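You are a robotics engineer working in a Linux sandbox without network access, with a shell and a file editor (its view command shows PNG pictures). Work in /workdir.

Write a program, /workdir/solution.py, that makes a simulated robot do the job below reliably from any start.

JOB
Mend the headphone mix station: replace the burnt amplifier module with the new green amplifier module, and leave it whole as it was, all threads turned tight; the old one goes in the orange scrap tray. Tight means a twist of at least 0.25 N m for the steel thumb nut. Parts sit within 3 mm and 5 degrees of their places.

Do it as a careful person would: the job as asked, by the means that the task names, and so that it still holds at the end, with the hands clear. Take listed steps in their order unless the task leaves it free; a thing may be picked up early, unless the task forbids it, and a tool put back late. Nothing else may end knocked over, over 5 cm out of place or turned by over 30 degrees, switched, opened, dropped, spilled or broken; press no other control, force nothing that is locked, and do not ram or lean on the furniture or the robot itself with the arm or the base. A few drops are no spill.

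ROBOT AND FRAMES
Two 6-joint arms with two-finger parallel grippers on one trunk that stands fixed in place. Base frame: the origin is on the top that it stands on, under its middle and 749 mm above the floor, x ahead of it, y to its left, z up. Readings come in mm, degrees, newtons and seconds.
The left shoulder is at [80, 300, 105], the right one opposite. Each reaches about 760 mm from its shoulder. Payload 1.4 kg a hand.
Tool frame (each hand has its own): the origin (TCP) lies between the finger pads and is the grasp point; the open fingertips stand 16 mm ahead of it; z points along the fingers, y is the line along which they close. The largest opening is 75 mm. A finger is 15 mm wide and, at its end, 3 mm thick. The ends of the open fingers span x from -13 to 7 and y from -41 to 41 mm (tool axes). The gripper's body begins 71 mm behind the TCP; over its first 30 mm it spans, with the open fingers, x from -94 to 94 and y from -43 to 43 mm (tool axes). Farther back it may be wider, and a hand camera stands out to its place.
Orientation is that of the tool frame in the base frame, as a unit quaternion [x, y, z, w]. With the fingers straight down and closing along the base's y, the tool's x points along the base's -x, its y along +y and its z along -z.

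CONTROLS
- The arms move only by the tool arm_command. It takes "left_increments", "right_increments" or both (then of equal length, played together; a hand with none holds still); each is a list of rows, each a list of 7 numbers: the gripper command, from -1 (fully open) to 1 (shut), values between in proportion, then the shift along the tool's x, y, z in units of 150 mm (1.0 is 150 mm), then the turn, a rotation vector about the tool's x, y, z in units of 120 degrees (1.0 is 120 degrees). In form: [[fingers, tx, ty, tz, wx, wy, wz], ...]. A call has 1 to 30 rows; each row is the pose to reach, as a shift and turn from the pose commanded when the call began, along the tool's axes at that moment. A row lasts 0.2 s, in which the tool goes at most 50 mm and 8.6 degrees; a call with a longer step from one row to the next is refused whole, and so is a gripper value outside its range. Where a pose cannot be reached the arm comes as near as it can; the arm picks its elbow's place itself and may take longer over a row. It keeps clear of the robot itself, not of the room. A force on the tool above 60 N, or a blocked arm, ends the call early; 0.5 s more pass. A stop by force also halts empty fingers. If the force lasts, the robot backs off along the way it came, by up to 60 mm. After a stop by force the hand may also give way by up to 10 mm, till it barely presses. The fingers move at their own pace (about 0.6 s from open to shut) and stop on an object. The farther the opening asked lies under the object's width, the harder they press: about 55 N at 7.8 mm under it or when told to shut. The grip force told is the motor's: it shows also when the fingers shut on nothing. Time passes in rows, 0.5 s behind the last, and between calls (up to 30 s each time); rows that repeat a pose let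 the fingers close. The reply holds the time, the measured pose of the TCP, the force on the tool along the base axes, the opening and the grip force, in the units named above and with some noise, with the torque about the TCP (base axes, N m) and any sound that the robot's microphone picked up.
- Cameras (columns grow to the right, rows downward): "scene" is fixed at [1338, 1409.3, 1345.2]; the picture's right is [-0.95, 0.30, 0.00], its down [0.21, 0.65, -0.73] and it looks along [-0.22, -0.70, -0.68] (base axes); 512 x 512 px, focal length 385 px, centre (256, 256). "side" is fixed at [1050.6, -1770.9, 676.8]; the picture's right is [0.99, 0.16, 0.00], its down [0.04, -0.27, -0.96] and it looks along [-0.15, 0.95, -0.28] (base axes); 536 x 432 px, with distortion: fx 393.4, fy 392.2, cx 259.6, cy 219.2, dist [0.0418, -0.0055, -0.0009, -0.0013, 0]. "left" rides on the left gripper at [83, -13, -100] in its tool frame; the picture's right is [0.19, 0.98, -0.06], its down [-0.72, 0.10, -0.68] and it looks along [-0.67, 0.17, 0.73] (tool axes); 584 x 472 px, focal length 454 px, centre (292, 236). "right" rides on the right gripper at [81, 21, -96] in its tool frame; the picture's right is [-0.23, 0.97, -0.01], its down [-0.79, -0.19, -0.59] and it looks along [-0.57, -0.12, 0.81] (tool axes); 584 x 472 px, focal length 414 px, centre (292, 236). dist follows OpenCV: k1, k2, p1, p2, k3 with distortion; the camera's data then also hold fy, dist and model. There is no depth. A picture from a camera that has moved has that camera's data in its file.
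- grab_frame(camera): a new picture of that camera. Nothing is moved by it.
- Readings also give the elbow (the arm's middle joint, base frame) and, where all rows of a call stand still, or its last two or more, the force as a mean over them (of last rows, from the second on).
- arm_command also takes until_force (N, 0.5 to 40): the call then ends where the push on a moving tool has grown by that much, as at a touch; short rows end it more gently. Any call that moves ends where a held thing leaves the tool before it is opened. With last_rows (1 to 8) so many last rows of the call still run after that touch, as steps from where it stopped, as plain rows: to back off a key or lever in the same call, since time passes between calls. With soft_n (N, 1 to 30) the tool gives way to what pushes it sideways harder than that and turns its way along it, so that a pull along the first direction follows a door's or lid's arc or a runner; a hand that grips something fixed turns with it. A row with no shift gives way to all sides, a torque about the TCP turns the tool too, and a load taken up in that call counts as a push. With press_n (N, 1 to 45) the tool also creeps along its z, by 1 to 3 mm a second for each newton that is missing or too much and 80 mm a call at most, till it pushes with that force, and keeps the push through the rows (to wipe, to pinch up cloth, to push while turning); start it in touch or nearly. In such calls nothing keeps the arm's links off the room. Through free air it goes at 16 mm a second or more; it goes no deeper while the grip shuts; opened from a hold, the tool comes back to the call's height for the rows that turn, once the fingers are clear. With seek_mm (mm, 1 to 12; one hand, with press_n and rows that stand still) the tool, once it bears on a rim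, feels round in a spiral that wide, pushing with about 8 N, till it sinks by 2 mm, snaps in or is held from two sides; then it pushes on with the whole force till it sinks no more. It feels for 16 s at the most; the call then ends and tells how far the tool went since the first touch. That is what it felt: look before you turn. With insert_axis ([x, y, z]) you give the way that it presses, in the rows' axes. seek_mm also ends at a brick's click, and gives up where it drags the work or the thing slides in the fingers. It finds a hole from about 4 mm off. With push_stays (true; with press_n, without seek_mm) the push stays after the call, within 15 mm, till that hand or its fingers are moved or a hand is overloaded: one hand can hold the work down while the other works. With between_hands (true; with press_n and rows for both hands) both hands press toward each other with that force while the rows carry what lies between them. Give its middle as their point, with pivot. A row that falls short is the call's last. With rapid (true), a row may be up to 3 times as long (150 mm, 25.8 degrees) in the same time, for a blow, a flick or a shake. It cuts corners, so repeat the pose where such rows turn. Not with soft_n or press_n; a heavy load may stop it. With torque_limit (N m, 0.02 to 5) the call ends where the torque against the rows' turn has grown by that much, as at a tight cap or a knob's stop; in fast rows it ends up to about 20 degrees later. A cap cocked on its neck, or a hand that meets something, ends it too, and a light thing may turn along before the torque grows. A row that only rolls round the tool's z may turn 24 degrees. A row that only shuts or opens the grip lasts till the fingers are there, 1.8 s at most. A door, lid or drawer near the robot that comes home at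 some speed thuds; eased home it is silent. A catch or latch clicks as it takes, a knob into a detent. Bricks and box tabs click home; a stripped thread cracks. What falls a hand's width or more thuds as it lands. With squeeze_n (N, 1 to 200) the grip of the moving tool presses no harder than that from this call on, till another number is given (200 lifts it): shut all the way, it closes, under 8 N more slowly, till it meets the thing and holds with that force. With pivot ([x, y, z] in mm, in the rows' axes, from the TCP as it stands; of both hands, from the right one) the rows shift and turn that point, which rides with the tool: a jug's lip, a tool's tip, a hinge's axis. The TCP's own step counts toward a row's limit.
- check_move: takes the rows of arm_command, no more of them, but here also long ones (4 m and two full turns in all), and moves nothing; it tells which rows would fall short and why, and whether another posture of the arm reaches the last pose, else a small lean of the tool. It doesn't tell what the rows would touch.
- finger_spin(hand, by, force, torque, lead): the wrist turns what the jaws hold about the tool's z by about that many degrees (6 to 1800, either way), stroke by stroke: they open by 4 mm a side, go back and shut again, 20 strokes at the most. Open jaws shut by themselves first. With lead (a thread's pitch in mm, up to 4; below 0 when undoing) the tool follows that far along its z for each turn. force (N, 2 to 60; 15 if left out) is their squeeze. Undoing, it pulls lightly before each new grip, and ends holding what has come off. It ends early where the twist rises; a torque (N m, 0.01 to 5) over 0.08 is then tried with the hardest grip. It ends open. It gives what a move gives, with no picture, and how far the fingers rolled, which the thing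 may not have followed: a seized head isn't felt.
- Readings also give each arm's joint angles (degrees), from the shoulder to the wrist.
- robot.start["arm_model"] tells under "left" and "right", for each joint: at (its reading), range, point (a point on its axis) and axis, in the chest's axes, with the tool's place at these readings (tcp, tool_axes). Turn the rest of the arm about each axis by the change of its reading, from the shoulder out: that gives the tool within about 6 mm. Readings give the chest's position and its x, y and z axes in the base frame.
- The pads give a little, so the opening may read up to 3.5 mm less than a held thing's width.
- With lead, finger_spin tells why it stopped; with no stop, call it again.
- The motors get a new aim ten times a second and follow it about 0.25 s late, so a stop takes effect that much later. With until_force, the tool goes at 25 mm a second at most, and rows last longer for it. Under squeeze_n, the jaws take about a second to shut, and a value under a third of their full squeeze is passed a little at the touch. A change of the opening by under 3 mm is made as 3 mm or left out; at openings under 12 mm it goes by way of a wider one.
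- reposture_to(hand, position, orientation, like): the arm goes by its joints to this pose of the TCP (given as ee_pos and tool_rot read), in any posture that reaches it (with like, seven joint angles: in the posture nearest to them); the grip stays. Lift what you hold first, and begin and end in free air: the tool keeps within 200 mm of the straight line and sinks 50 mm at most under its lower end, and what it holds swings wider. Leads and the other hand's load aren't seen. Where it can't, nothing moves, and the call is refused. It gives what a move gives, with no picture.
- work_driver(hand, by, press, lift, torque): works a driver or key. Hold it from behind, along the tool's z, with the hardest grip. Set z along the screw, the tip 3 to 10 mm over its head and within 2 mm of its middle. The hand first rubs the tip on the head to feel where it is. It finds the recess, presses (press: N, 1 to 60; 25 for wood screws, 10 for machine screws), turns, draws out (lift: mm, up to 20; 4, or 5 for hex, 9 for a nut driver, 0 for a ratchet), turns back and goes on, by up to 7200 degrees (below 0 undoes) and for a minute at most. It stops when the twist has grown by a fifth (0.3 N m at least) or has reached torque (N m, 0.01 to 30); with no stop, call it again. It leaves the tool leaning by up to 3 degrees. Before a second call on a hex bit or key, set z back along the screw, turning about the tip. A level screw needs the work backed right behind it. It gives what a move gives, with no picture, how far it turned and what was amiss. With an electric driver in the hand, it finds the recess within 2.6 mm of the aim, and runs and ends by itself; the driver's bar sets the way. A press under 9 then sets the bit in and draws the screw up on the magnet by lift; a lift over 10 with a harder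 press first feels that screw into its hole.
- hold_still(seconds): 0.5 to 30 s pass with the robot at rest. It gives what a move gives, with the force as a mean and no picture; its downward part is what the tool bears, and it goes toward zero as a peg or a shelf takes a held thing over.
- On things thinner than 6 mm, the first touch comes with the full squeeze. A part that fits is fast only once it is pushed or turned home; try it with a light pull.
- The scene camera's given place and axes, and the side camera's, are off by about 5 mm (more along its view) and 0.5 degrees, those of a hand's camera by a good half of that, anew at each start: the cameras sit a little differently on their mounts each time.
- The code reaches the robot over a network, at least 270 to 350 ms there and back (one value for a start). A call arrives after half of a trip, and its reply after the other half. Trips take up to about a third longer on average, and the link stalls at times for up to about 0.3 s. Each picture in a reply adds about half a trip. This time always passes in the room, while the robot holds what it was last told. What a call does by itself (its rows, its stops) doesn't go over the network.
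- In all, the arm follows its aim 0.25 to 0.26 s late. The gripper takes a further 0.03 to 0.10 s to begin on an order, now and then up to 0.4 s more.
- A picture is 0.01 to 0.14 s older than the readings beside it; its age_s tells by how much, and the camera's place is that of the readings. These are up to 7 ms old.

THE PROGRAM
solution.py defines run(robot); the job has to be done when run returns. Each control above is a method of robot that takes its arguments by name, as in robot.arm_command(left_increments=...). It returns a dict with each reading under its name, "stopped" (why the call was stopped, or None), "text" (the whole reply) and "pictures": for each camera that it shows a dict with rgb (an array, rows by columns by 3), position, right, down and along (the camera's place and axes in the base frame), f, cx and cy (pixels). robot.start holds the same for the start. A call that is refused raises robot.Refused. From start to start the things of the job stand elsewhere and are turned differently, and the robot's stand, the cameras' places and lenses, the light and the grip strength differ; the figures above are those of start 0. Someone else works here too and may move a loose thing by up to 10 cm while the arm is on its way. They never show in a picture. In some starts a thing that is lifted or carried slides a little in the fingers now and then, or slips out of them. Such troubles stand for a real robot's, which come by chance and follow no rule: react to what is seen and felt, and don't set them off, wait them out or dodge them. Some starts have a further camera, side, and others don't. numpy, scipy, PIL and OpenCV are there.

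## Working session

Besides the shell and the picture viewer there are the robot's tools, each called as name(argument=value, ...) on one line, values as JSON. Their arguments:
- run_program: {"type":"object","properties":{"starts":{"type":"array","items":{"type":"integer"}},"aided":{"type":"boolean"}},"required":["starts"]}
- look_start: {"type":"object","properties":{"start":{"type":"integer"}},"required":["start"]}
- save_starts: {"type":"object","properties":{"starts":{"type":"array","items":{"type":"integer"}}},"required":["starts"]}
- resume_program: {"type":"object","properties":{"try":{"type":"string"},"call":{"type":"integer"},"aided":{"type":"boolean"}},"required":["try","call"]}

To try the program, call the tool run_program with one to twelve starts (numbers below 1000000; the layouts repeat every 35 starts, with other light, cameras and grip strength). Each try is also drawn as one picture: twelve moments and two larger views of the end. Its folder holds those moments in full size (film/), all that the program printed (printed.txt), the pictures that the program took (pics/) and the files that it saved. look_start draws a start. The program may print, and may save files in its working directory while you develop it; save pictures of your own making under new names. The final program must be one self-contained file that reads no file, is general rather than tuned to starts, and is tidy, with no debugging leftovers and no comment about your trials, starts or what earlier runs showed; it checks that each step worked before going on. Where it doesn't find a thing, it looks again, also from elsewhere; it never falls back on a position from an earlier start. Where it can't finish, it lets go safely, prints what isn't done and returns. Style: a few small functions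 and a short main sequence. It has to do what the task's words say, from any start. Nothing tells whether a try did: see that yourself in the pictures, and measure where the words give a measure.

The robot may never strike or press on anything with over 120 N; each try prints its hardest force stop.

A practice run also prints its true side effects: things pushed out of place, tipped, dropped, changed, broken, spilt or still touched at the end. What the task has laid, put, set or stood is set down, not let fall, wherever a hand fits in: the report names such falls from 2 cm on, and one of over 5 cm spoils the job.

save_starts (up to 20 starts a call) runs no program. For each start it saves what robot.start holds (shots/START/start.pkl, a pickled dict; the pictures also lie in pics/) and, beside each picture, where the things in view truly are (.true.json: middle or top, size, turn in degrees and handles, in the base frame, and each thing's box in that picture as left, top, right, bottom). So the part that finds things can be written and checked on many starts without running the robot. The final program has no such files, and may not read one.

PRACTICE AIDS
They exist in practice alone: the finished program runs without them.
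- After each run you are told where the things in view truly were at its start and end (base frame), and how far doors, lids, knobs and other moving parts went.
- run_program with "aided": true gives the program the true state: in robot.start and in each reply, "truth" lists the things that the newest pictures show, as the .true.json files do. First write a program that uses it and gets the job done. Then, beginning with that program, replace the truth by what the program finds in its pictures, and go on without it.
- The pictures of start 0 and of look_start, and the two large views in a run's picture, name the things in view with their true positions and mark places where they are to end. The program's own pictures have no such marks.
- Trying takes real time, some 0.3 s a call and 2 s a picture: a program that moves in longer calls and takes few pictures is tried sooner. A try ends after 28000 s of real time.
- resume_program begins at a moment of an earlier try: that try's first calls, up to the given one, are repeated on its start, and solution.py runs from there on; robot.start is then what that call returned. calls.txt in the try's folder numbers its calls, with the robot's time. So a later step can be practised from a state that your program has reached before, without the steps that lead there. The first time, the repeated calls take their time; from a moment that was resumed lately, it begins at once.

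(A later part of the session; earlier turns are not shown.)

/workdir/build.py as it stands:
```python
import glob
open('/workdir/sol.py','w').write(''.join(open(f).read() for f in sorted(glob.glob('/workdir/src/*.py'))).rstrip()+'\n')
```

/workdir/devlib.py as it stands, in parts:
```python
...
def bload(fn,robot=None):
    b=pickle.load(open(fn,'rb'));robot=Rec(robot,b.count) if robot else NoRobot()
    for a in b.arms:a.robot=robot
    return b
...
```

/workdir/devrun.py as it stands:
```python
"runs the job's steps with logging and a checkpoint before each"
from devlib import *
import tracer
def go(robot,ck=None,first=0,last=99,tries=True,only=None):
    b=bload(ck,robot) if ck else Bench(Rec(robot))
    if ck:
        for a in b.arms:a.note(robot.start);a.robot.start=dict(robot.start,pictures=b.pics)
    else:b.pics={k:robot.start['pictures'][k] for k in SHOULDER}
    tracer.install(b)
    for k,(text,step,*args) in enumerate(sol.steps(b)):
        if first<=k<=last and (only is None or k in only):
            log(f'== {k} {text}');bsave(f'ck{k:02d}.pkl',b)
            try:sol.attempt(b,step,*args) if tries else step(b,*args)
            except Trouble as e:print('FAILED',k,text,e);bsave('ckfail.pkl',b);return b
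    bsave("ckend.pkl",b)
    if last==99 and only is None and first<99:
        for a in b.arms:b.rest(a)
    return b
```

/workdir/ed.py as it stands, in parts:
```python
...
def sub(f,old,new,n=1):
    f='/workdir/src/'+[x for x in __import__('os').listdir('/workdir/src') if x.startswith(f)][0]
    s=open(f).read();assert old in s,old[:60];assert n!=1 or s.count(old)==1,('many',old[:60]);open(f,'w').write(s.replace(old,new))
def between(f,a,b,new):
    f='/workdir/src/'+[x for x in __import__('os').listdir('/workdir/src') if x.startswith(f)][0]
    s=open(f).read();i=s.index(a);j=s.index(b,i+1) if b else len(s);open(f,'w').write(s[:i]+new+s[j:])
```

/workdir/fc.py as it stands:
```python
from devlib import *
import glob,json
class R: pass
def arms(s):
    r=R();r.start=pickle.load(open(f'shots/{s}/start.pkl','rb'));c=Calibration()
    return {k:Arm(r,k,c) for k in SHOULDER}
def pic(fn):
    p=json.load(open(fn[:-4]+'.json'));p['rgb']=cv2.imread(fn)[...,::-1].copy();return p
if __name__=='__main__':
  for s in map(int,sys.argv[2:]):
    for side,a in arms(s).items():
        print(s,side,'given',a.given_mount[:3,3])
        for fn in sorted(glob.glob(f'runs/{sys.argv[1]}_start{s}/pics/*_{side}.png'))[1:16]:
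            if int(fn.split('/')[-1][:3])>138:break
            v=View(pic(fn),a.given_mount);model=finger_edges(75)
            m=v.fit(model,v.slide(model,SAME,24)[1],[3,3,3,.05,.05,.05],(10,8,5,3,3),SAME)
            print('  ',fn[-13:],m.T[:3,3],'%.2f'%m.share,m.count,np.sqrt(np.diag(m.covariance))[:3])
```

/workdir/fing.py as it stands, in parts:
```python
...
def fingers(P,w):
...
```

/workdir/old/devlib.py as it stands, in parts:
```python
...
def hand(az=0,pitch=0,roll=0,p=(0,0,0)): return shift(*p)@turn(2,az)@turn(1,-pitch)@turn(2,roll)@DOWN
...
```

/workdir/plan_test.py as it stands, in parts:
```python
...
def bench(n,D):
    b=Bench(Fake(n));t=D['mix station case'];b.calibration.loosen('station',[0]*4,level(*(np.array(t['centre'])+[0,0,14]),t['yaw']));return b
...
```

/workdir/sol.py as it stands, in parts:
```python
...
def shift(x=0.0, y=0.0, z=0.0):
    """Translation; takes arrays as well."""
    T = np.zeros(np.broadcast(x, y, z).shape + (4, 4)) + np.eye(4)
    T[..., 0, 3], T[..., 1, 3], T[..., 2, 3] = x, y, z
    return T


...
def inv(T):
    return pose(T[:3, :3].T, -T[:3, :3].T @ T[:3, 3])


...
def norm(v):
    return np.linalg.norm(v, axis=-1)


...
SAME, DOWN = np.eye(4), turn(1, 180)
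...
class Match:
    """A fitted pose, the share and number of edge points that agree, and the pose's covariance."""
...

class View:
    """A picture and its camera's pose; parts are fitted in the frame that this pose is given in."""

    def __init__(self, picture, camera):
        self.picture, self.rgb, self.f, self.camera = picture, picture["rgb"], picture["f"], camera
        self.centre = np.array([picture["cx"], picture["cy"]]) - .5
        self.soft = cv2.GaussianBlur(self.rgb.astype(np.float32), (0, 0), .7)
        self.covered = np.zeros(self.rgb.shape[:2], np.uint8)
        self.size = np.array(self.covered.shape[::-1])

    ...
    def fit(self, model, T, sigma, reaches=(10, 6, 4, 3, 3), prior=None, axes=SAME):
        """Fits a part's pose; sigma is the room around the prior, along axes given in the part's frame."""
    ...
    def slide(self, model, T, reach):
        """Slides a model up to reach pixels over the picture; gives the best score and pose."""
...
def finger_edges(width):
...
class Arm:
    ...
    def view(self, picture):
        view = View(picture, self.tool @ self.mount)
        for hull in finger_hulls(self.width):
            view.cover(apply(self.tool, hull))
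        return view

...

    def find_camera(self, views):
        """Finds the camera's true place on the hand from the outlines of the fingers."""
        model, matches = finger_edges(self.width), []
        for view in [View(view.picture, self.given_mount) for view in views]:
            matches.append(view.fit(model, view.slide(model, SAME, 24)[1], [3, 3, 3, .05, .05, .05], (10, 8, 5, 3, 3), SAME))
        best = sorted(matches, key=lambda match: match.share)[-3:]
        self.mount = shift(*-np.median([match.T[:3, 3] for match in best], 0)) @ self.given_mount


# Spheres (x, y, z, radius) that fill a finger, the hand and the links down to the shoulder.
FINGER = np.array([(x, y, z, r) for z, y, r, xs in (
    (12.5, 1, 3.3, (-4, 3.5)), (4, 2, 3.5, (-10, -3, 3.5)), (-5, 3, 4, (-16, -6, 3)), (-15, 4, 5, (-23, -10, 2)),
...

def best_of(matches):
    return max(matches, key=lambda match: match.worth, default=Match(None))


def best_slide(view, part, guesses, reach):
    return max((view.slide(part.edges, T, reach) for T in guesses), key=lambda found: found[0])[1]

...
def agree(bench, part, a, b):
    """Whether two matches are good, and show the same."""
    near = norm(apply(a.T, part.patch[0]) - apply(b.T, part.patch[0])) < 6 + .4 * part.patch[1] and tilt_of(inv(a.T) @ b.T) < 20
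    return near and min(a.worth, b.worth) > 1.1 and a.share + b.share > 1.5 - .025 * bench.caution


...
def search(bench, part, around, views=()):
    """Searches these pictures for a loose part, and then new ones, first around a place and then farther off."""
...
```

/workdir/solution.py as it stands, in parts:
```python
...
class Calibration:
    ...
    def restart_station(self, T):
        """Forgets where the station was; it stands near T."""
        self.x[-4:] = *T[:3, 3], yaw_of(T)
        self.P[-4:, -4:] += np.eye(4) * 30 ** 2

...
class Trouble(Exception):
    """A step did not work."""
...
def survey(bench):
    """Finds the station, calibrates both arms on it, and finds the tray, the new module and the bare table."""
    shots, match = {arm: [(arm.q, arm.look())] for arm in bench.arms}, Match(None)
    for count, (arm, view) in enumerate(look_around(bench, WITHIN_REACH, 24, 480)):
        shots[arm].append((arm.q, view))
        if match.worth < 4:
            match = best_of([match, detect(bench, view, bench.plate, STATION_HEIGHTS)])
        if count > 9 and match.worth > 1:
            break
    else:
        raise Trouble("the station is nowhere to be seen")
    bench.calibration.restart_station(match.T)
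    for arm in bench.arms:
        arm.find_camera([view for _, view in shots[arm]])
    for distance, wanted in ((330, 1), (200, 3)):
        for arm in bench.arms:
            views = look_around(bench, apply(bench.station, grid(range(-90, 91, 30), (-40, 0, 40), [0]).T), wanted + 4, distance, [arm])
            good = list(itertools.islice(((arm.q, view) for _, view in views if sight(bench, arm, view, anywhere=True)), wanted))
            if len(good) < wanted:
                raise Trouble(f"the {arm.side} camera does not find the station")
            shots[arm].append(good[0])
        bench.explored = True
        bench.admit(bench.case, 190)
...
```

```bash
cd /workdir && cp -r src old/src_ctx12 && cat ed.py && python - <<'E'
from ed import *
between('e','    def find_camera(self, views):','# Spheres (x, y, z, radius)','''    def find_camera(self, views):
        """Finds the camera's true place on the hand, which is least sure along its view, from the outlines of the fingers."""
        model, sigma = finger_edges(self.width), [8, 8, 8, .05, .05, .05]
        views = [View(view.picture, self.given_mount) for view in views]
        guesses = shift(*np.outer(self.given_mount[:3, 2], range(-24, 25, 4)))
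        rough = best_of(view.fit(model, view.slide(model, T, 45)[1], sigma, prior=SAME) for view in views for T in guesses)
        fine = sorted((view.fit(model, rough.T, sigma, (4, 3, 3), SAME) for view in views), key=lambda match: match.worth)
        self.mount = shift(*-np.median([match.T[:3, 3] for match in fine[-3:]], 0)) @ self.given_mount


''')
sub('g','''def best_of(matches):
    return max(matches, key=lambda match: match.worth, default=Match(None))


''','')
sub('b','''class View:
''','''def best_of(matches):
    return max(matches, key=lambda match: match.worth, default=Match(None))


class View:
''')
E
python build.py; grep -n -A14 "def find_camera" sol.py; ls shots | tr '\n' ' '
```

```text
"small editing helpers"
def sub(f,old,new,n=1):
    f='/workdir/src/'+[x for x in __import__('os').listdir('/workdir/src') if x.startswith(f)][0]
    s=open(f).read();assert old in s,old[:60];assert n!=1 or s.count(old)==1,('many',old[:60]);open(f,'w').write(s.replace(old,new))
def between(f,a,b,new):
    f='/workdir/src/'+[x for x in __import__('os').listdir('/workdir/src') if x.startswith(f)][0]
    s=open(f).read();i=s.index(a);j=s.index(b,i+1) if b else len(s);open(f,'w').write(s[:i]+new+s[j:])
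944:    def find_camera(self, views):
945-        """Finds the camera's true place on the hand, which is least sure along its view, from the outlines of the fingers."""
946-        model, sigma = finger_edges(self.width), [8, 8, 8, .05, .05, .05]
947-        views = [View(view.picture, self.given_mount) for view in views]
948-        guesses = shift(*np.outer(self.given_mount[:3, 2], range(-24, 25, 4)))
949-        rough = best_of(view.fit(model, view.slide(model, T, 45)[1], sigma, prior=SAME) for view in views for T in guesses)
950-        fine = sorted((view.fit(model, rough.T, sigma, (4, 3, 3), SAME) for view in views), key=lambda match: match.worth)
951-        self.mount = shift(*-np.median([match.T[:3, 3] for match in fine[-3:]], 0)) @ self.given_mount
952-
953-
954-# Spheres (x, y, z, radius) that fill a finger, the hand and the links down to the shoulder.
955-FINGER = np.array([(x, y, z, r) for z, y, r, xs in (
956-    (12.5, 1, 3.3, (-4, 3.5)), (4, 2, 3.5, (-10, -3, 3.5)), (-5, 3, 4, (-16, -6, 3)), (-15, 4, 5, (-23, -10, 2)),
957-    (-28, 7, 8, (-31, -16, 0)), (-46, 11, 12, (-48, -27, -5)), (-60, 13, 14, (-76, -50, -28, -6))) for x in xs])
958-HAND = np.array([(x, y, -84, 17) for x in (-78, -45, -10) for y in (-28, 0, 28)]
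0 1 10 107 11 117 12 123 128 13 141 15 152 16 17 176 18 187 19 2 20 21 211 22 23 24 246 25 26 27 28 281 29 3 30 307 308 31 310 311 312 314 32 33 334 34 35 36 4 49 5 6 7 72 74 75 77 8 82 88 9 93 95 97 
```

```bash
cd /workdir && cat > x.py <<'E'
from fc import *
rng=np.random.default_rng(0);out=[]
jobs=[(d,bload(d+'/ck01.pkl').arms) for d in sorted(glob.glob('runs/05[0-6]_start*')) if os.path.exists(d+'/ck00.pkl') and os.path.exists(d+'/ck01.pkl')]
jobs+=[(d,arms(int(d.split('start')[1])).values()) for d in sorted(glob.glob('runs/057_start*')) if '305' not in d]
for d,A in jobs:
    for a in A:
        fs=sorted(glob.glob(f'{d}/pics/*_{a.side}.png'))[1:6]
        if len(fs)<5:continue
        views=[View(pic(f),SAME) for f in fs];old=a.mount;a.width=75;t=time.process_time()
        a.find_camera(views);t=time.process_time()-t;new=a.mount;g=a.given_mount;errs=[]
        for k in range(2):
            a.given_mount=new@shift(*rng.uniform(-1,1,3)*(8,8,22));a.find_camera([views[i] for i in rng.permutation(5)[:2]]);errs.append(norm((a.mount-new)[:3,3]))
        off=(inv(g)@new)[:3,3];out.append(off)
        print(d[5:],a.side[0],'off',off,'vs old %.2f'%norm((new-old)[:3,3]),'perturbed',np.array(errs),'t%.1f'%t)
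print(np.mean(out,0),np.std(out,0))
E
timeout 550 python x.py > v/out.txt; awk '{print}' v/out.txt | tail -16; echo; python - <<'E'
import re
for l in open('/workdir/v/out.txt'):
    m=re.search(r'vs old ([0-9.]+) perturbed \[(.*?)\]',l)
    if m and ((float(m[1])>.3 and not l.startswith('057')) or max(map(float,m[2].split()))>.7):print(l,end='')
E
wc -l v/out.txt
```

```text
056_start59 r off [-0.68 -3.68  1.14] vs old 0.23 perturbed [0.19 0.07] t0.5
057_start307 l off [ 2.99 -1.51 -1.51] vs old 3.67 perturbed [0.04 0.03] t0.5
057_start307 r off [-0.64 -1.5  -3.37] vs old 3.75 perturbed [0.07 0.06] t0.6
057_start308 l off [-0.84  4.34 -0.11] vs old 4.42 perturbed [0.03 0.03] t0.6
057_start308 r off [-0.79  1.58  1.78] vs old 2.51 perturbed [0.09 0.07] t0.5
057_start310 l off [-0.7   2.44  0.63] vs old 2.61 perturbed [0.04 0.06] t0.5
057_start310 r off [-0.86 -0.75  3.02] vs old 3.23 perturbed [0.07 0.07] t0.5
057_start311 l off [ 2.92  3.31 -1.75] vs old 4.74 perturbed [0.18 0.15] t0.6
057_start311 r off [-1.31 -1.42 -3.71] vs old 4.18 perturbed [0.03 0.03] t0.6
057_start312 l off [ 0.25 -4.12 -8.08] vs old 9.07 perturbed [0.13 0.11] t0.6
057_start312 r off [-4.2   0.08 -1.11] vs old 4.34 perturbed [0.2  0.07] t0.6
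057_start314 l off [-4.01  3.63 -5.3 ] vs old 7.57 perturbed [0.03 0.19] t0.6
057_start314 r off [ 1.26 -2.32  6.38] vs old 6.91 perturbed [0.09 0.06] t0.6
057_start334 l off [ 1.95  1.11 -0.03] vs old 2.24 perturbed [0.04 0.12] t0.6
057_start334 r off [  0.21   1.27 -11.66] vs old 11.73 perturbed [0.02 0.05] t0.6
[-0.54  0.06 -0.9 ] [1.88 2.1  3.76]

050_start131 r off [ 1.48 -0.27  1.24] vs old 0.21 perturbed [1.48 7.18] t0.5
050_start154 l off [-3.26 -0.45 -1.16] vs old 0.45 perturbed [0.19 0.09] t0.5
050_start79 l off [-0.6  -0.17 -0.27] vs old 0.31 perturbed [0.02 0.03] t0.5
71 v/out.txt
```

```bash
cd /workdir && python - <<'E'
from ed import *
sub('e','''        """Finds the camera's true place on the hand, which is least sure along its view, from the outlines of the fingers."""''','''        """Finds the camera's true place on the hand from the outlines of the fingers; gives the share of them that agree."""''')
sub('e','''in fine[-3:]], 0)) @ self.given_mount
''','''in fine[-3:]], 0)) @ self.given_mount
        return fine[-1].share
''')
E
python build.py; cat > x.py <<'E'
from fc import *
out=[]
jobs=[(d,bload(d+'/ck01.pkl').arms) for d in sorted(glob.glob('runs/05[0-6]_start*')) if os.path.exists(d+'/ck00.pkl') and os.path.exists(d+'/ck01.pkl')]
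jobs+=[(d,arms(int(d.split('start')[1])).values()) for d in sorted(glob.glob('runs/057_start*')) if '305' not in d]
for d,A in jobs:
    first=[f for f in sorted(glob.glob(f'{d}/pics/*.png')) if '/000_' not in f][:13]
    for a in A:
        views=[View(pic(f),SAME) for f in first if a.side in f.split('/')[-1]];a.width=75
        out.append((round(a.find_camera(views),2),len(views),d[5:],a.side))
print(sorted(out)[:10],sorted(o[1] for o in out)[:10])
E
python x.py
```

```text
[(np.float64(0.85), 8, '053_start50', 'left'), (np.float64(0.86), 4, '053_start46', 'right'), (np.float64(0.87), 3, '053_start45', 'left'), (np.float64(0.87), 8, '052_start40', 'left'), (np.float64(0.88), 4, '052_start37', 'left'), (np.float64(0.88), 5, '052_start40', 'right'), (np.float64(0.88), 5, '057_start308', 'left'), (np.float64(0.88), 5, '057_start314', 'right'), (np.float64(0.88), 6, '057_start310', 'left'), (np.float64(0.88), 7, '056_start52', 'right')] [3, 3, 3, 3, 3, 3, 4, 4, 4, 4]
```

```bash
cd /workdir && cat src/f_bench.py src/h_planning.py
```

```text
# ------------------------------------------------------------------ the bench

REST = {"left": np.array([15, -30, 110, 70, 0, 0.]), "right": np.array([-15, -30, 110, 70, 0, 0.])}
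TRUNK = [((-50, -50, -30), (50, 50, 110)), ((-72, -16, 0), (12, 16, 800))]
CLUTTER = 75  # how high things may stand wherever the table is not known to be clear


def boxes_at(T, solids):
    return [(T @ shift(*np.add(low, high) / 2), np.subtract(high, low) / 2) for low, high in solids]


class Bench:
    """What is known of the table and the things on it, and the arms' ways among them."""

    def __init__(self, robot):
        self.calibration = Calibration()
        self.arms = left, right = [Arm(robot, side, self.calibration) for side in SHOULDER]
        left.other, right.other = right, left
        self.knobs = [Knob(name + " knob", colour, shift(x, y, 1)) for (name, colour), (x, y, _) in zip(KNOB_COLOURS.items(), SHAFTS)]
        self.nuts = [Nut(name + " thumb nut", (45, 45, 50), shift(*at)) for name, at in zip(("left", "right"), STUDS)]
        self.old, self.new = Module("burnt module", (50, 35, 18), True), Module("new module", (30, 130, 55), False)
        self.case, self.plate, self.tray = Case(), Plate(), Tray("scrap tray", (205, 105, 40), seated=False)
        self.plate.fittings = self.knobs + self.nuts
        self.small = [self.old, self.new, *self.plate.fittings]
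        self.parts = [self.case, self.plate, self.tray, *self.small]
        self.explored = False
        self.top, self.bare = np.zeros((2, *CHART.shape[:2]), bool)  # where the table is, and where it is bare
        self.reserved = np.zeros_like(self.bare)  # kept free for the faceplate
        self.admitted, self.leeway = np.zeros_like(self.bare), np.zeros(self.bare.shape)  # see admit
        self.rear, self.front = -15, 470  # beyond these lines there may be boards that lean outward
        self.caution = 0  # grows with each failure of a step, and so widens margins and varies choices
        self.random = np.random.default_rng(0)

    @property
    def station(self):
        return self.calibration.station

    @property
    def table(self):
        return self.station[2, 3] - PLATE_TOP if self.explored else -5

    def hand_with(self, part):
        return next((arm for arm in self.arms if arm.part is part), None)

    def where(self, part):
        if part.seated:
            return self.station @ part.home @ shift(z=part.rise)
        arm = self.hand_with(part)
        return arm.tool @ inv(arm.grasp) if arm else part.T

    def lose(self, part):
        """Notes that a part has come loose somewhere below where it was."""
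        part.T, part.seated, part.astray = self.where(part), False, True
        part.T[2, 3] = self.table
        if arm := self.hand_with(part):
            arm.part = None

    def footprint(self, part, T=None):
        cells = (apply(self.where(part) if T is None else T, part.corners) - CHART[0, 0])[:, :2] / CELL
        return cv2.fillConvexPoly(np.zeros(self.bare.shape, np.uint8), cv2.convexHull(np.int32(cells.round())), 1) > 0

    def admit(self, part, radius):
        """Lets the hands come down around a part that has been found; leeway is the distance from where they may not."""
        corners = apply(self.where(part), part.corners)
        self.rear, self.front = min(self.rear, corners[:, 0].min() - 100), max(self.front, corners[:, 0].max() + 40)
        self.admitted |= norm((CHART - corners.mean(0))[..., :2]) < radius
        self.leeway = room_in(cv2.morphologyEx(np.uint8(self.admitted | self.bare), cv2.MORPH_CLOSE, np.ones((15, 15))))

    def standing(self):
        """The parts that lie or sit at a known place, in the open."""
        inside = [self.case, self.old, self.new] * self.plate.seated
        return [part for part in self.parts * self.explored
                if not self.hand_with(part) and (part not in inside if part.seated else part.T is not None)]

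    def boxes(self, skip=None):
        boxes = boxes_at(SAME, TRUNK)
        for foot in level([self.rear, self.front], 0, CLUTTER, [180, 0]):
            boxes += boxes_at(foot @ turn(1, 35), [((0, -900, 0), (200, 900, 370))])
        boxes += boxes_at(self.station, [((-110, -65, -43), (110, 65, -3))] + Case.PINS) * (self.explored and self.plate.seated)
        return boxes + [box for part in self.standing() if part is not skip for box in boxes_at(self.where(part), part.solids)]

    def gap(self, arm, q, width=None, skip=None, floor=None, other=None):
        """The arm's clearance from the things, and from the other arm in this posture; for one posture or many."""
        centres, radii = spheres(arm, q, width)
        gaps = [gap_to_itself(centres, radii)]
        centres, radii = centres[..., :-3, :], radii[:-3]
        below = np.minimum(np.hypot(on_chart(self.leeway, centres), np.maximum(centres[..., 2] - CLUTTER, 0)),
                           centres[..., 2] - (self.table if floor is None else floor))
        gaps += [gap_to_boxes(centres, radii, self.boxes(skip)), (below - radii).min(-1)]
        if other is not None:
            gaps += [gap_to_spheres(centres, radii, *spheres(arm.other, other)) - 4, self.guard(arm, q, width, other)]
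        return np.nan_to_num(np.min(gaps, 0), nan=-99)

    def guard(self, arm, q, width, other):
        """The arm's clearance from the rest of the robot, as the robot's own guard sees it."""
        (centres, radii), others = (sparse(*spheres(*args, true=False)) for args in ((arm, q, width), (arm.other, other)))
        trunk = gap_to_boxes(centres, radii, boxes_at(SAME, TRUNK))
        return np.min([gap_to_itself(centres, radii) + 6, trunk, gap_to_spheres(centres, radii, *others)], 0) - self.caution

    def route(self, arm, goal, margin):
        """Waypoints of a clear way to a posture, or None: a low arch, or else what two random trees find as they grow together."""
        ends, gap = np.array([arm.q, goal]), functools.partial(self.gap, arm, other=arm.other.q)
        end_gaps, least_slack = gap(ends), min(arm.slack(ends).min() - .1, 1)

        def advance(a, b):
            q = np.linspace(a, b, int(np.abs(b - a).max() / 1.5) + 2)
            wanted = np.minimum((end_gaps - 1.5 + .35 * np.abs(q[:, None] - ends).max(-1)).min(-1), margin)
            for k in range(0, len(q), 16):
                bad = (gap(q[k:k + 16]) < wanted[k:k + 16]) | (arm.slack(q[k:k + 16]) < least_slack)
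                if bad.any():
                    return q[max(k + bad.argmax() - 3, 0)]
            return b

        def grow(tree, aim):
            branch = tree[norm((np.array([path[-1] for path in tree]) - aim) * (1, 1, 1, .6, .5, .3)).argmin()]
            tree.append(branch + [advance(branch[-1], aim)])
            return tree[-1]

        for path in arm.arches(goal) if arm.part else ():
            if np.isfinite(path).all() and all(np.array_equal(advance(a, b), b) for a, b in itertools.pairwise(path)):
                return path[1:]
        trees = [[[end]] for end in ends]
        for k in range(200):
            aim = trees[k % 2][-1 if k % 3 else self.random.integers(len(trees[k % 2]))][-1]
            if k:
                aims = aim + self.random.normal((0, -2, 0, 0, 0, 0), 4 + k % 5 * min(k, 4), (24, 6))
                aim = aims[np.argmax(np.minimum(gap(aims), 90) - 99 * (arm.slack(aims) < 2))]
            first = grow(trees[k % 2], aim)
            second = grow(trees[1 - k % 2], first[-1])
            if np.array_equal(first[-1], second[-1]):
                path = (first + second[-2::-1])[::1 - k % 2 * 2]
                for _ in range(30 * (k > 0)):
                    i, pull = self.random.integers(1, len(path) - 1), self.random.choice([.3, .6, 1])
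                    q = path[i] + pull * ((path[i - 1] + path[i + 1]) / 2 - path[i])
                    if all(np.array_equal(advance(path[j], q), q) for j in (i - 1, i + 1)):
                        path[i:i + 1] = [] if pull == 1 and len(path) > 3 else [q]
                return path[1:]

    def travel(self, arm, goal):
        for margin in (25, 35, 25, 14) * int(self.gap(arm, goal, other=arm.other.q) > -1):
            if arm.adrift:
                arm.anchor()
            with contextlib.suppress(OutOfReach):
                if waypoints := self.route(arm, goal, margin):
                    return arm.follow(waypoints)
            if self.guard(arm, arm.q, None, arm.other.q) < 20 or arm.slack(arm.command) < 0:
                self.back_away(arm)
        raise OutOfReach(f"the {arm.side} arm finds no clear way")

    def back_away(self, arm):
        """Takes a short step that widens the arm's clearance."""
        steps = self.random.normal(0, 1.5, (200, 6))
        merit = sum(self.gap(arm, arm.q + share * steps, other=arm.other.q) for share in (.3, .6, 1))
        with contextlib.suppress(OutOfReach):
            arm.send([arm.q + arm.sag(arm.q) + steps[np.argmax(merit + 20 * np.minimum(arm.slack(arm.q + steps), 1))]])

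    def rest(self, arm):
        if np.abs(arm.q - REST[arm.side]).max() > 5:
            self.travel(arm, REST[arm.side])

    def go(self, arm, T):
        """Brings the tool to a pose, with the other arm out of the way."""
        self.rest(arm.other)
        self.travel(arm, arm.joints(T))

    def ease(self, arm, part, T, grasp, lenience=0, rise=None):
        """How comfortably the arm grasps the part at T and rises from there, for many poses or grasps; -99 if not at all."""
        low, high = (arm.joints(shift(z=z) @ T @ grasp).reshape(-1, 6) for z in (0, rise or part.hover))
        room = np.minimum(arm.slack(low), arm.slack(high)) - 3 + lenience
        ok = np.flatnonzero(room > 0)
        floor = apply(T.reshape(-1, 4, 4)[0], part.corners)[:, 2].min()
        gap, guard = np.full((2, len(low)), -99.)
        gap[ok] = np.minimum(*(self.gap(arm, q[ok], part.opening, part, floor) for q in (low, high))) + lenience
        guard[ok] = np.minimum(*(self.guard(arm, q[ok], part.opening, REST[arm.other.side]) for q in (low, high))) + lenience - 6
        return np.where((gap > 0) & (guard > 8), np.minimum(room, 12) + np.minimum(gap, 4) + np.minimum(guard, 30) / 3, -99)


# ------------------------------------------------------------------ planning

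WEIGHT, HOLD, PULL = 13, 26, 28  # of the station, the push that holds it down, and the hardest pull
TIGHT = .5  # N m, with a margin for the wrist's friction
FINGERTIPS = (0, 0, TIP)
DIRECT = 200  # the merit of a grasp that need not be changed on the way
PLACES = np.random.default_rng(0).uniform((0, -660, 0), (520, 660, 360), (9000, 3)).T


def goals(bench, part):
    """The poses in which a loose part may end."""
    if part is bench.old:
        return bench.tray.T @ level(0, 0, Tray.floor, range(0, 360, 30))
    return bench.station @ part.home @ turn(2, range(0, 360, 30) if part in bench.nuts else [0])


def fitness(bench, arm, part, grasps, lenience=0):
    """How well the arm brings the part to its goal with each of these grasps; 0 if not at all."""
    fit = np.clip(1 - tilt_of(grasps @ DOWN) / (part.lean + lenience), 0, 1)
    if fit.any():
        fit[fit > 0] *= np.mean([bench.ease(arm, part, T, grasps[fit > 0], lenience).clip(0) for T in goals(bench, part)], 0)
    return fit


def pick_merits(bench, arm, part, T, fit):
    """Merits of the grasps on a part at T: over DIRECT for those that serve at its goal, 0 for those out of reach."""
    grasps = part.grasps()
    ease = bench.ease(arm, part, T, grasps).clip(0) * np.clip(1 - ((T @ grasps)[:, 2, 1] / .45) ** 2, 0, 1)
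    return (ease > 0) * (ease + np.where(fit > 0, DIRECT + 4 * np.minimum(ease, fit), 150 - tilt_of(grasps @ DOWN)))


def spots(bench, arm, part, grasp, lie):
    """Poses on the bare table in which the arm can set the part down, the best first."""
    taken = np.any([bench.footprint(other) for other in bench.standing() + [bench.case] if other is not part], 0)
    room = room_in(bench.bare & ~taken & ~(bench.reserved & (part is not bench.plate)))
    poses = level(*PLACES[:2], bench.table - apply(lie, part.corners)[:, 2].min(), PLACES[2]) @ lie
    points = grid(*[np.linspace(low, high, int((high - low) / 25) + 2) for low, high in zip(*part.solids[0])][:2], [0], [1])
    clear = on_chart(room, np.swapaxes(poses @ points, 1, 2)[..., :3]).min(1)
    inland = on_chart(room_in(bench.top | (CHART[..., 0] < 150)), poses[:, :3, 3])
    way = np.abs(arm.joints(poses @ grasp) - arm.joints(bench.where(part) @ grasp)) @ (.08, .05, .05, .05, .05, .03)
    merit = np.minimum(clear, 40) / 4 + np.minimum(inland, 160) / 12 - np.nan_to_num(way, nan=99)
    ease = np.zeros(len(poses))
    if (clear > 22).any():
        ease[clear > 22] = bench.ease(arm, part, poses[clear > 22], grasp, 2 * (arm.part is part))
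    return poses[ease > 0][np.argsort(-(merit + ease)[ease > 0])]


def plan_spot(bench, arm, part, grasp):
    """Where to set a part down, upright or else on its side, so that it is best taken up again; and the merit of that."""
    fits, best = {hand: fitness(bench, hand, part, part.grasps()) for hand in bench.arms}, (None, 0)
    for tilt in (0, 90, -90, 108, -108) if len(part.lies) > 1 else [0]:
        poses = spots(bench, arm, part, grasp, exp6(np.r_[ANY, tilt * grasp[:3, 1]]))
        for T in (poses[k * k] for k in range(30) if k * k < len(poses)):
            merit = max(pick_merits(bench, hand, part, T, fits[hand]).max() for hand in bench.arms)
            if merit > DIRECT + 3.5 * max(fit.max() for fit in fits.values()):
                return T, merit
            best = max(best, (T, merit), key=lambda option: option[1])
    return best


def plan_pick(bench, part):
    """The arm and grasp that bring a loose part to its goal, or else to a better spot on the way."""
    grasps = part.grasps()
    options = [(merit + bench.random.normal(0, 2 * bench.caution), merit, arm, grasp) for arm in bench.arms for merit, grasp
               in zip(pick_merits(bench, arm, part, part.T, fitness(bench, arm, part, grasps)), grasps) if merit]
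    for _, merit, arm, grasp in sorted(options, key=lambda option: -option[0])[:12]:
        if merit > DIRECT or plan_spot(bench, arm, part, grasp)[1] > merit:
            return arm, grasp
    part.astray = True
    raise Trouble(f"no hand can take the {part.name}")


def plan_lift(bench):
    """The arm and grasp that lift the faceplate, and where they lay it down."""
    plate, grasps = bench.plate, bench.plate.grasps()
    options = [(fit, arm, grasp) for arm in bench.arms for fit, grasp in zip(fitness(bench, arm, plate, grasps), grasps) if fit]
    for _, arm, grasp in sorted(options, key=lambda option: -option[0]):
        T, merit = plan_spot(bench, arm, plate, grasp)
        if merit > DIRECT:
            return arm, grasp, T
    raise Trouble("there is no room for the faceplate")


def plan_turning(bench, nut, arms, pitches):
    """The arm and pitch that turn a nut farthest in one stroke, the ends of that stroke, and the yaws at which it can come down."""
    options, yaws = [], np.arange(0, 720, 5)
    for arm, pitch, lenience in itertools.product(arms, pitches, (0, 2)):
        turning, rising = (bench.ease(arm, nut, bench.station @ nut.home, nut.grasp(yaws, pitch), lenience, rise)
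                           for rise in (14, nut.hover))
        for k in range(72):
            span = np.arange(k, k + np.argmin(np.r_[turning[k:k + 43] > 0, 0]))
            if len(span) > 6 and rising[span].max() > 0:
                merit = len(span) * (1 - abs(pitch) / 40) / (1 + lenience / 2) + turning[span].min() / 10 + bench.random.normal(0, bench.caution)
                entries = yaws[span[rising[span] > 0]]
                options.append((merit, arm, pitch, *yaws[span[[0, -1]]], bench.random.permutation(entries) if bench.caution else entries))
    if not options:
        raise Trouble(f"no hand can turn the {nut.name}")
    return max(options, key=lambda option: option[0])[1:]


def rate_holds(bench, arm, part, plans):
    """Merits, grasps and holding poses for plans: the grasp's stroke, yaw and pitch, then place and angles of the other hand.

    Each want is a measure, the least of it that will do, and how much of it is ample.
    """
    (span, yaw, pitch, x, y, swing, lean, roll), holder = plans.T, arm.other
    if part in bench.nuts:
        pitch, pull, spins = pitch / 2, 0, np.linspace(0, span, 3)
        wants = [(np.hypot(x - part.home[0, 3], y - part.home[1, 3]), 20, 130), (-np.abs(span - 65), -42, -3), (-np.abs(pitch), -24, 0)]
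    else:
        bearable = [(WEIGHT * edge + HOLD * (edge - s * at)) / (edge - s * part.home[k, 3])
                    for k, (edge, at) in enumerate(((105, x), (60, y))) for s in (-1, 1)]
        pull, spins, wants = PULL, [0], [(np.min(bearable, 0), 12, 24), (-np.abs(pitch), -110, 0)]
    grasps = part.grasp(yaw - wrap(yaw, part.yaws[1]), pitch)
    holds = level(x, y, TIP + BOARD * (not bench.plate.seated), swing) @ shift(z=-TIP) @ turn(1, -lean) @ level(0, 0, TIP, roll) @ DOWN
    holds[:, 2, 3] += 6.5 * np.abs(holds[:, 2, 0])
    working = [arm.joints(bench.where(part) @ level(0, 0, rise, spin) @ grasps) for spin in spins for rise in (0, part.hover)]
    holding = [holder.joints(shift(z=rise) @ bench.station @ holds) for rise in (6, 32)]
    bend = holder.bend(HOLD, holding[0], FINGERTIPS)
    working, holding = np.array(working + [working[0] + arm.bend(-pull, working[0], ANY, True)]), np.array(holding + [holding[0] + bend])
    real, commanded = ([sparse(*spheres(arm, working, part.width, true)), sparse(*spheres(holder, holding, 0, true))]
                       for true in (True, False))
    apart = [gap_to_spheres(a[i], a_radii, b[j], b_radii) - guard for ((a, a_radii), (b, b_radii)), guard, j in (
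        (real, 0, 0), (real, 0, 1), (commanded, 2 + bench.caution, 0), (commanded, 6 + bench.caution, 2)) for i in range(len(a) - (j < 2))]
    apart += [np.minimum(gap_to_itself(*balls) + 2, gap_to_boxes(*balls, boxes_at(SAME, TRUNK)) + 24).min(0) - bench.caution
              for balls in commanded]
    clear = np.min([bench.gap(holder, holding[0], 0), 100 - np.abs(x), 55 - np.abs(y)], 0)
    wants += [(np.min(apart, 0), 10, 32), (clear, 0, 5), (-np.abs(bend).max(1), -36, -15),
              (np.minimum(arm.slack(working).min(0), holder.slack(holding).min(0)), 1, 8),
              (bench.gap(arm, working[:-1:2], part.opening, part).min(0), -1, 3)]
    merit = 1 - sum(np.clip((ample - value) / (ample - least), 0, None) ** 2 for value, least, ample in wants)
    return np.nan_to_num(merit, nan=-1e9), grasps, holds


def plan_hold(bench, part):
    """The arm and grasp that pull or twist a part, where the other hand holds the station down, and the twist's stroke."""
    options, spread = [], np.array([70, 180, 30, 100, 55, 180, 45, 180])
    for arm in sorted(bench.arms, key=lambda arm: norm(SHOULDER[arm.side] - bench.where(part)[:3, 3])):
        plans = bench.random.uniform(-spread, spread, (1500, 8))
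        for step in np.geomspace(.3, .02, 14):
            best = plans[np.argsort(-rate_holds(bench, arm, part, plans)[0])[:40]]
            plans = np.vstack([best, bench.random.normal(np.tile(best, (9, 1)), step * spread)])
        options.append([arm] + [value[0] for value in rate_holds(bench, arm, part, plans[:1])] + [plans[0, 0]])
        if options[-1][1] > .96:
            break
    arm, merit, *plan = max(options, key=lambda option: option[1])
    if merit < -.5:
        raise Trouble(f"there is no room for both hands at the {part.name}")
    return arm, *plan
```

```bash
cd /workdir && python - <<'E'
from ed import *
sub('e','''from the outlines of the fingers; gives the share of them that agree."""''','''from the outlines of the fingers; tells whether they show well."""''')
sub('e','''        return fine[-1].share
''','''        return fine[-1].share > .72
''')
sub('g','''        if count > 9 and match.worth > 1:
            break
    else:
        raise Trouble("the station is nowhere to be seen")
    bench.calibration.restart_station(match.T)
    for arm in bench.arms:
        arm.find_camera([view for _, view in shots[arm]])
''','''        if count > 9 and match.worth > 1 and all(hand.find_camera([view for _, view in shots[hand]]) for hand in bench.arms):
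            break
    else:
        raise Trouble("the cameras do not find the station or the fingers")
    bench.calibration.restart_station(match.T)
''')
E
python build.py && python -c "import sol" && cp dev_solution.py solution.py && cat solution.py && df -h . | tail -1
```

```text
import sys;sys.path.insert(0,'/workdir')
from devrun import *
def run(robot):go(robot)
/dev/vda        252G   10G   72G  13% /
```

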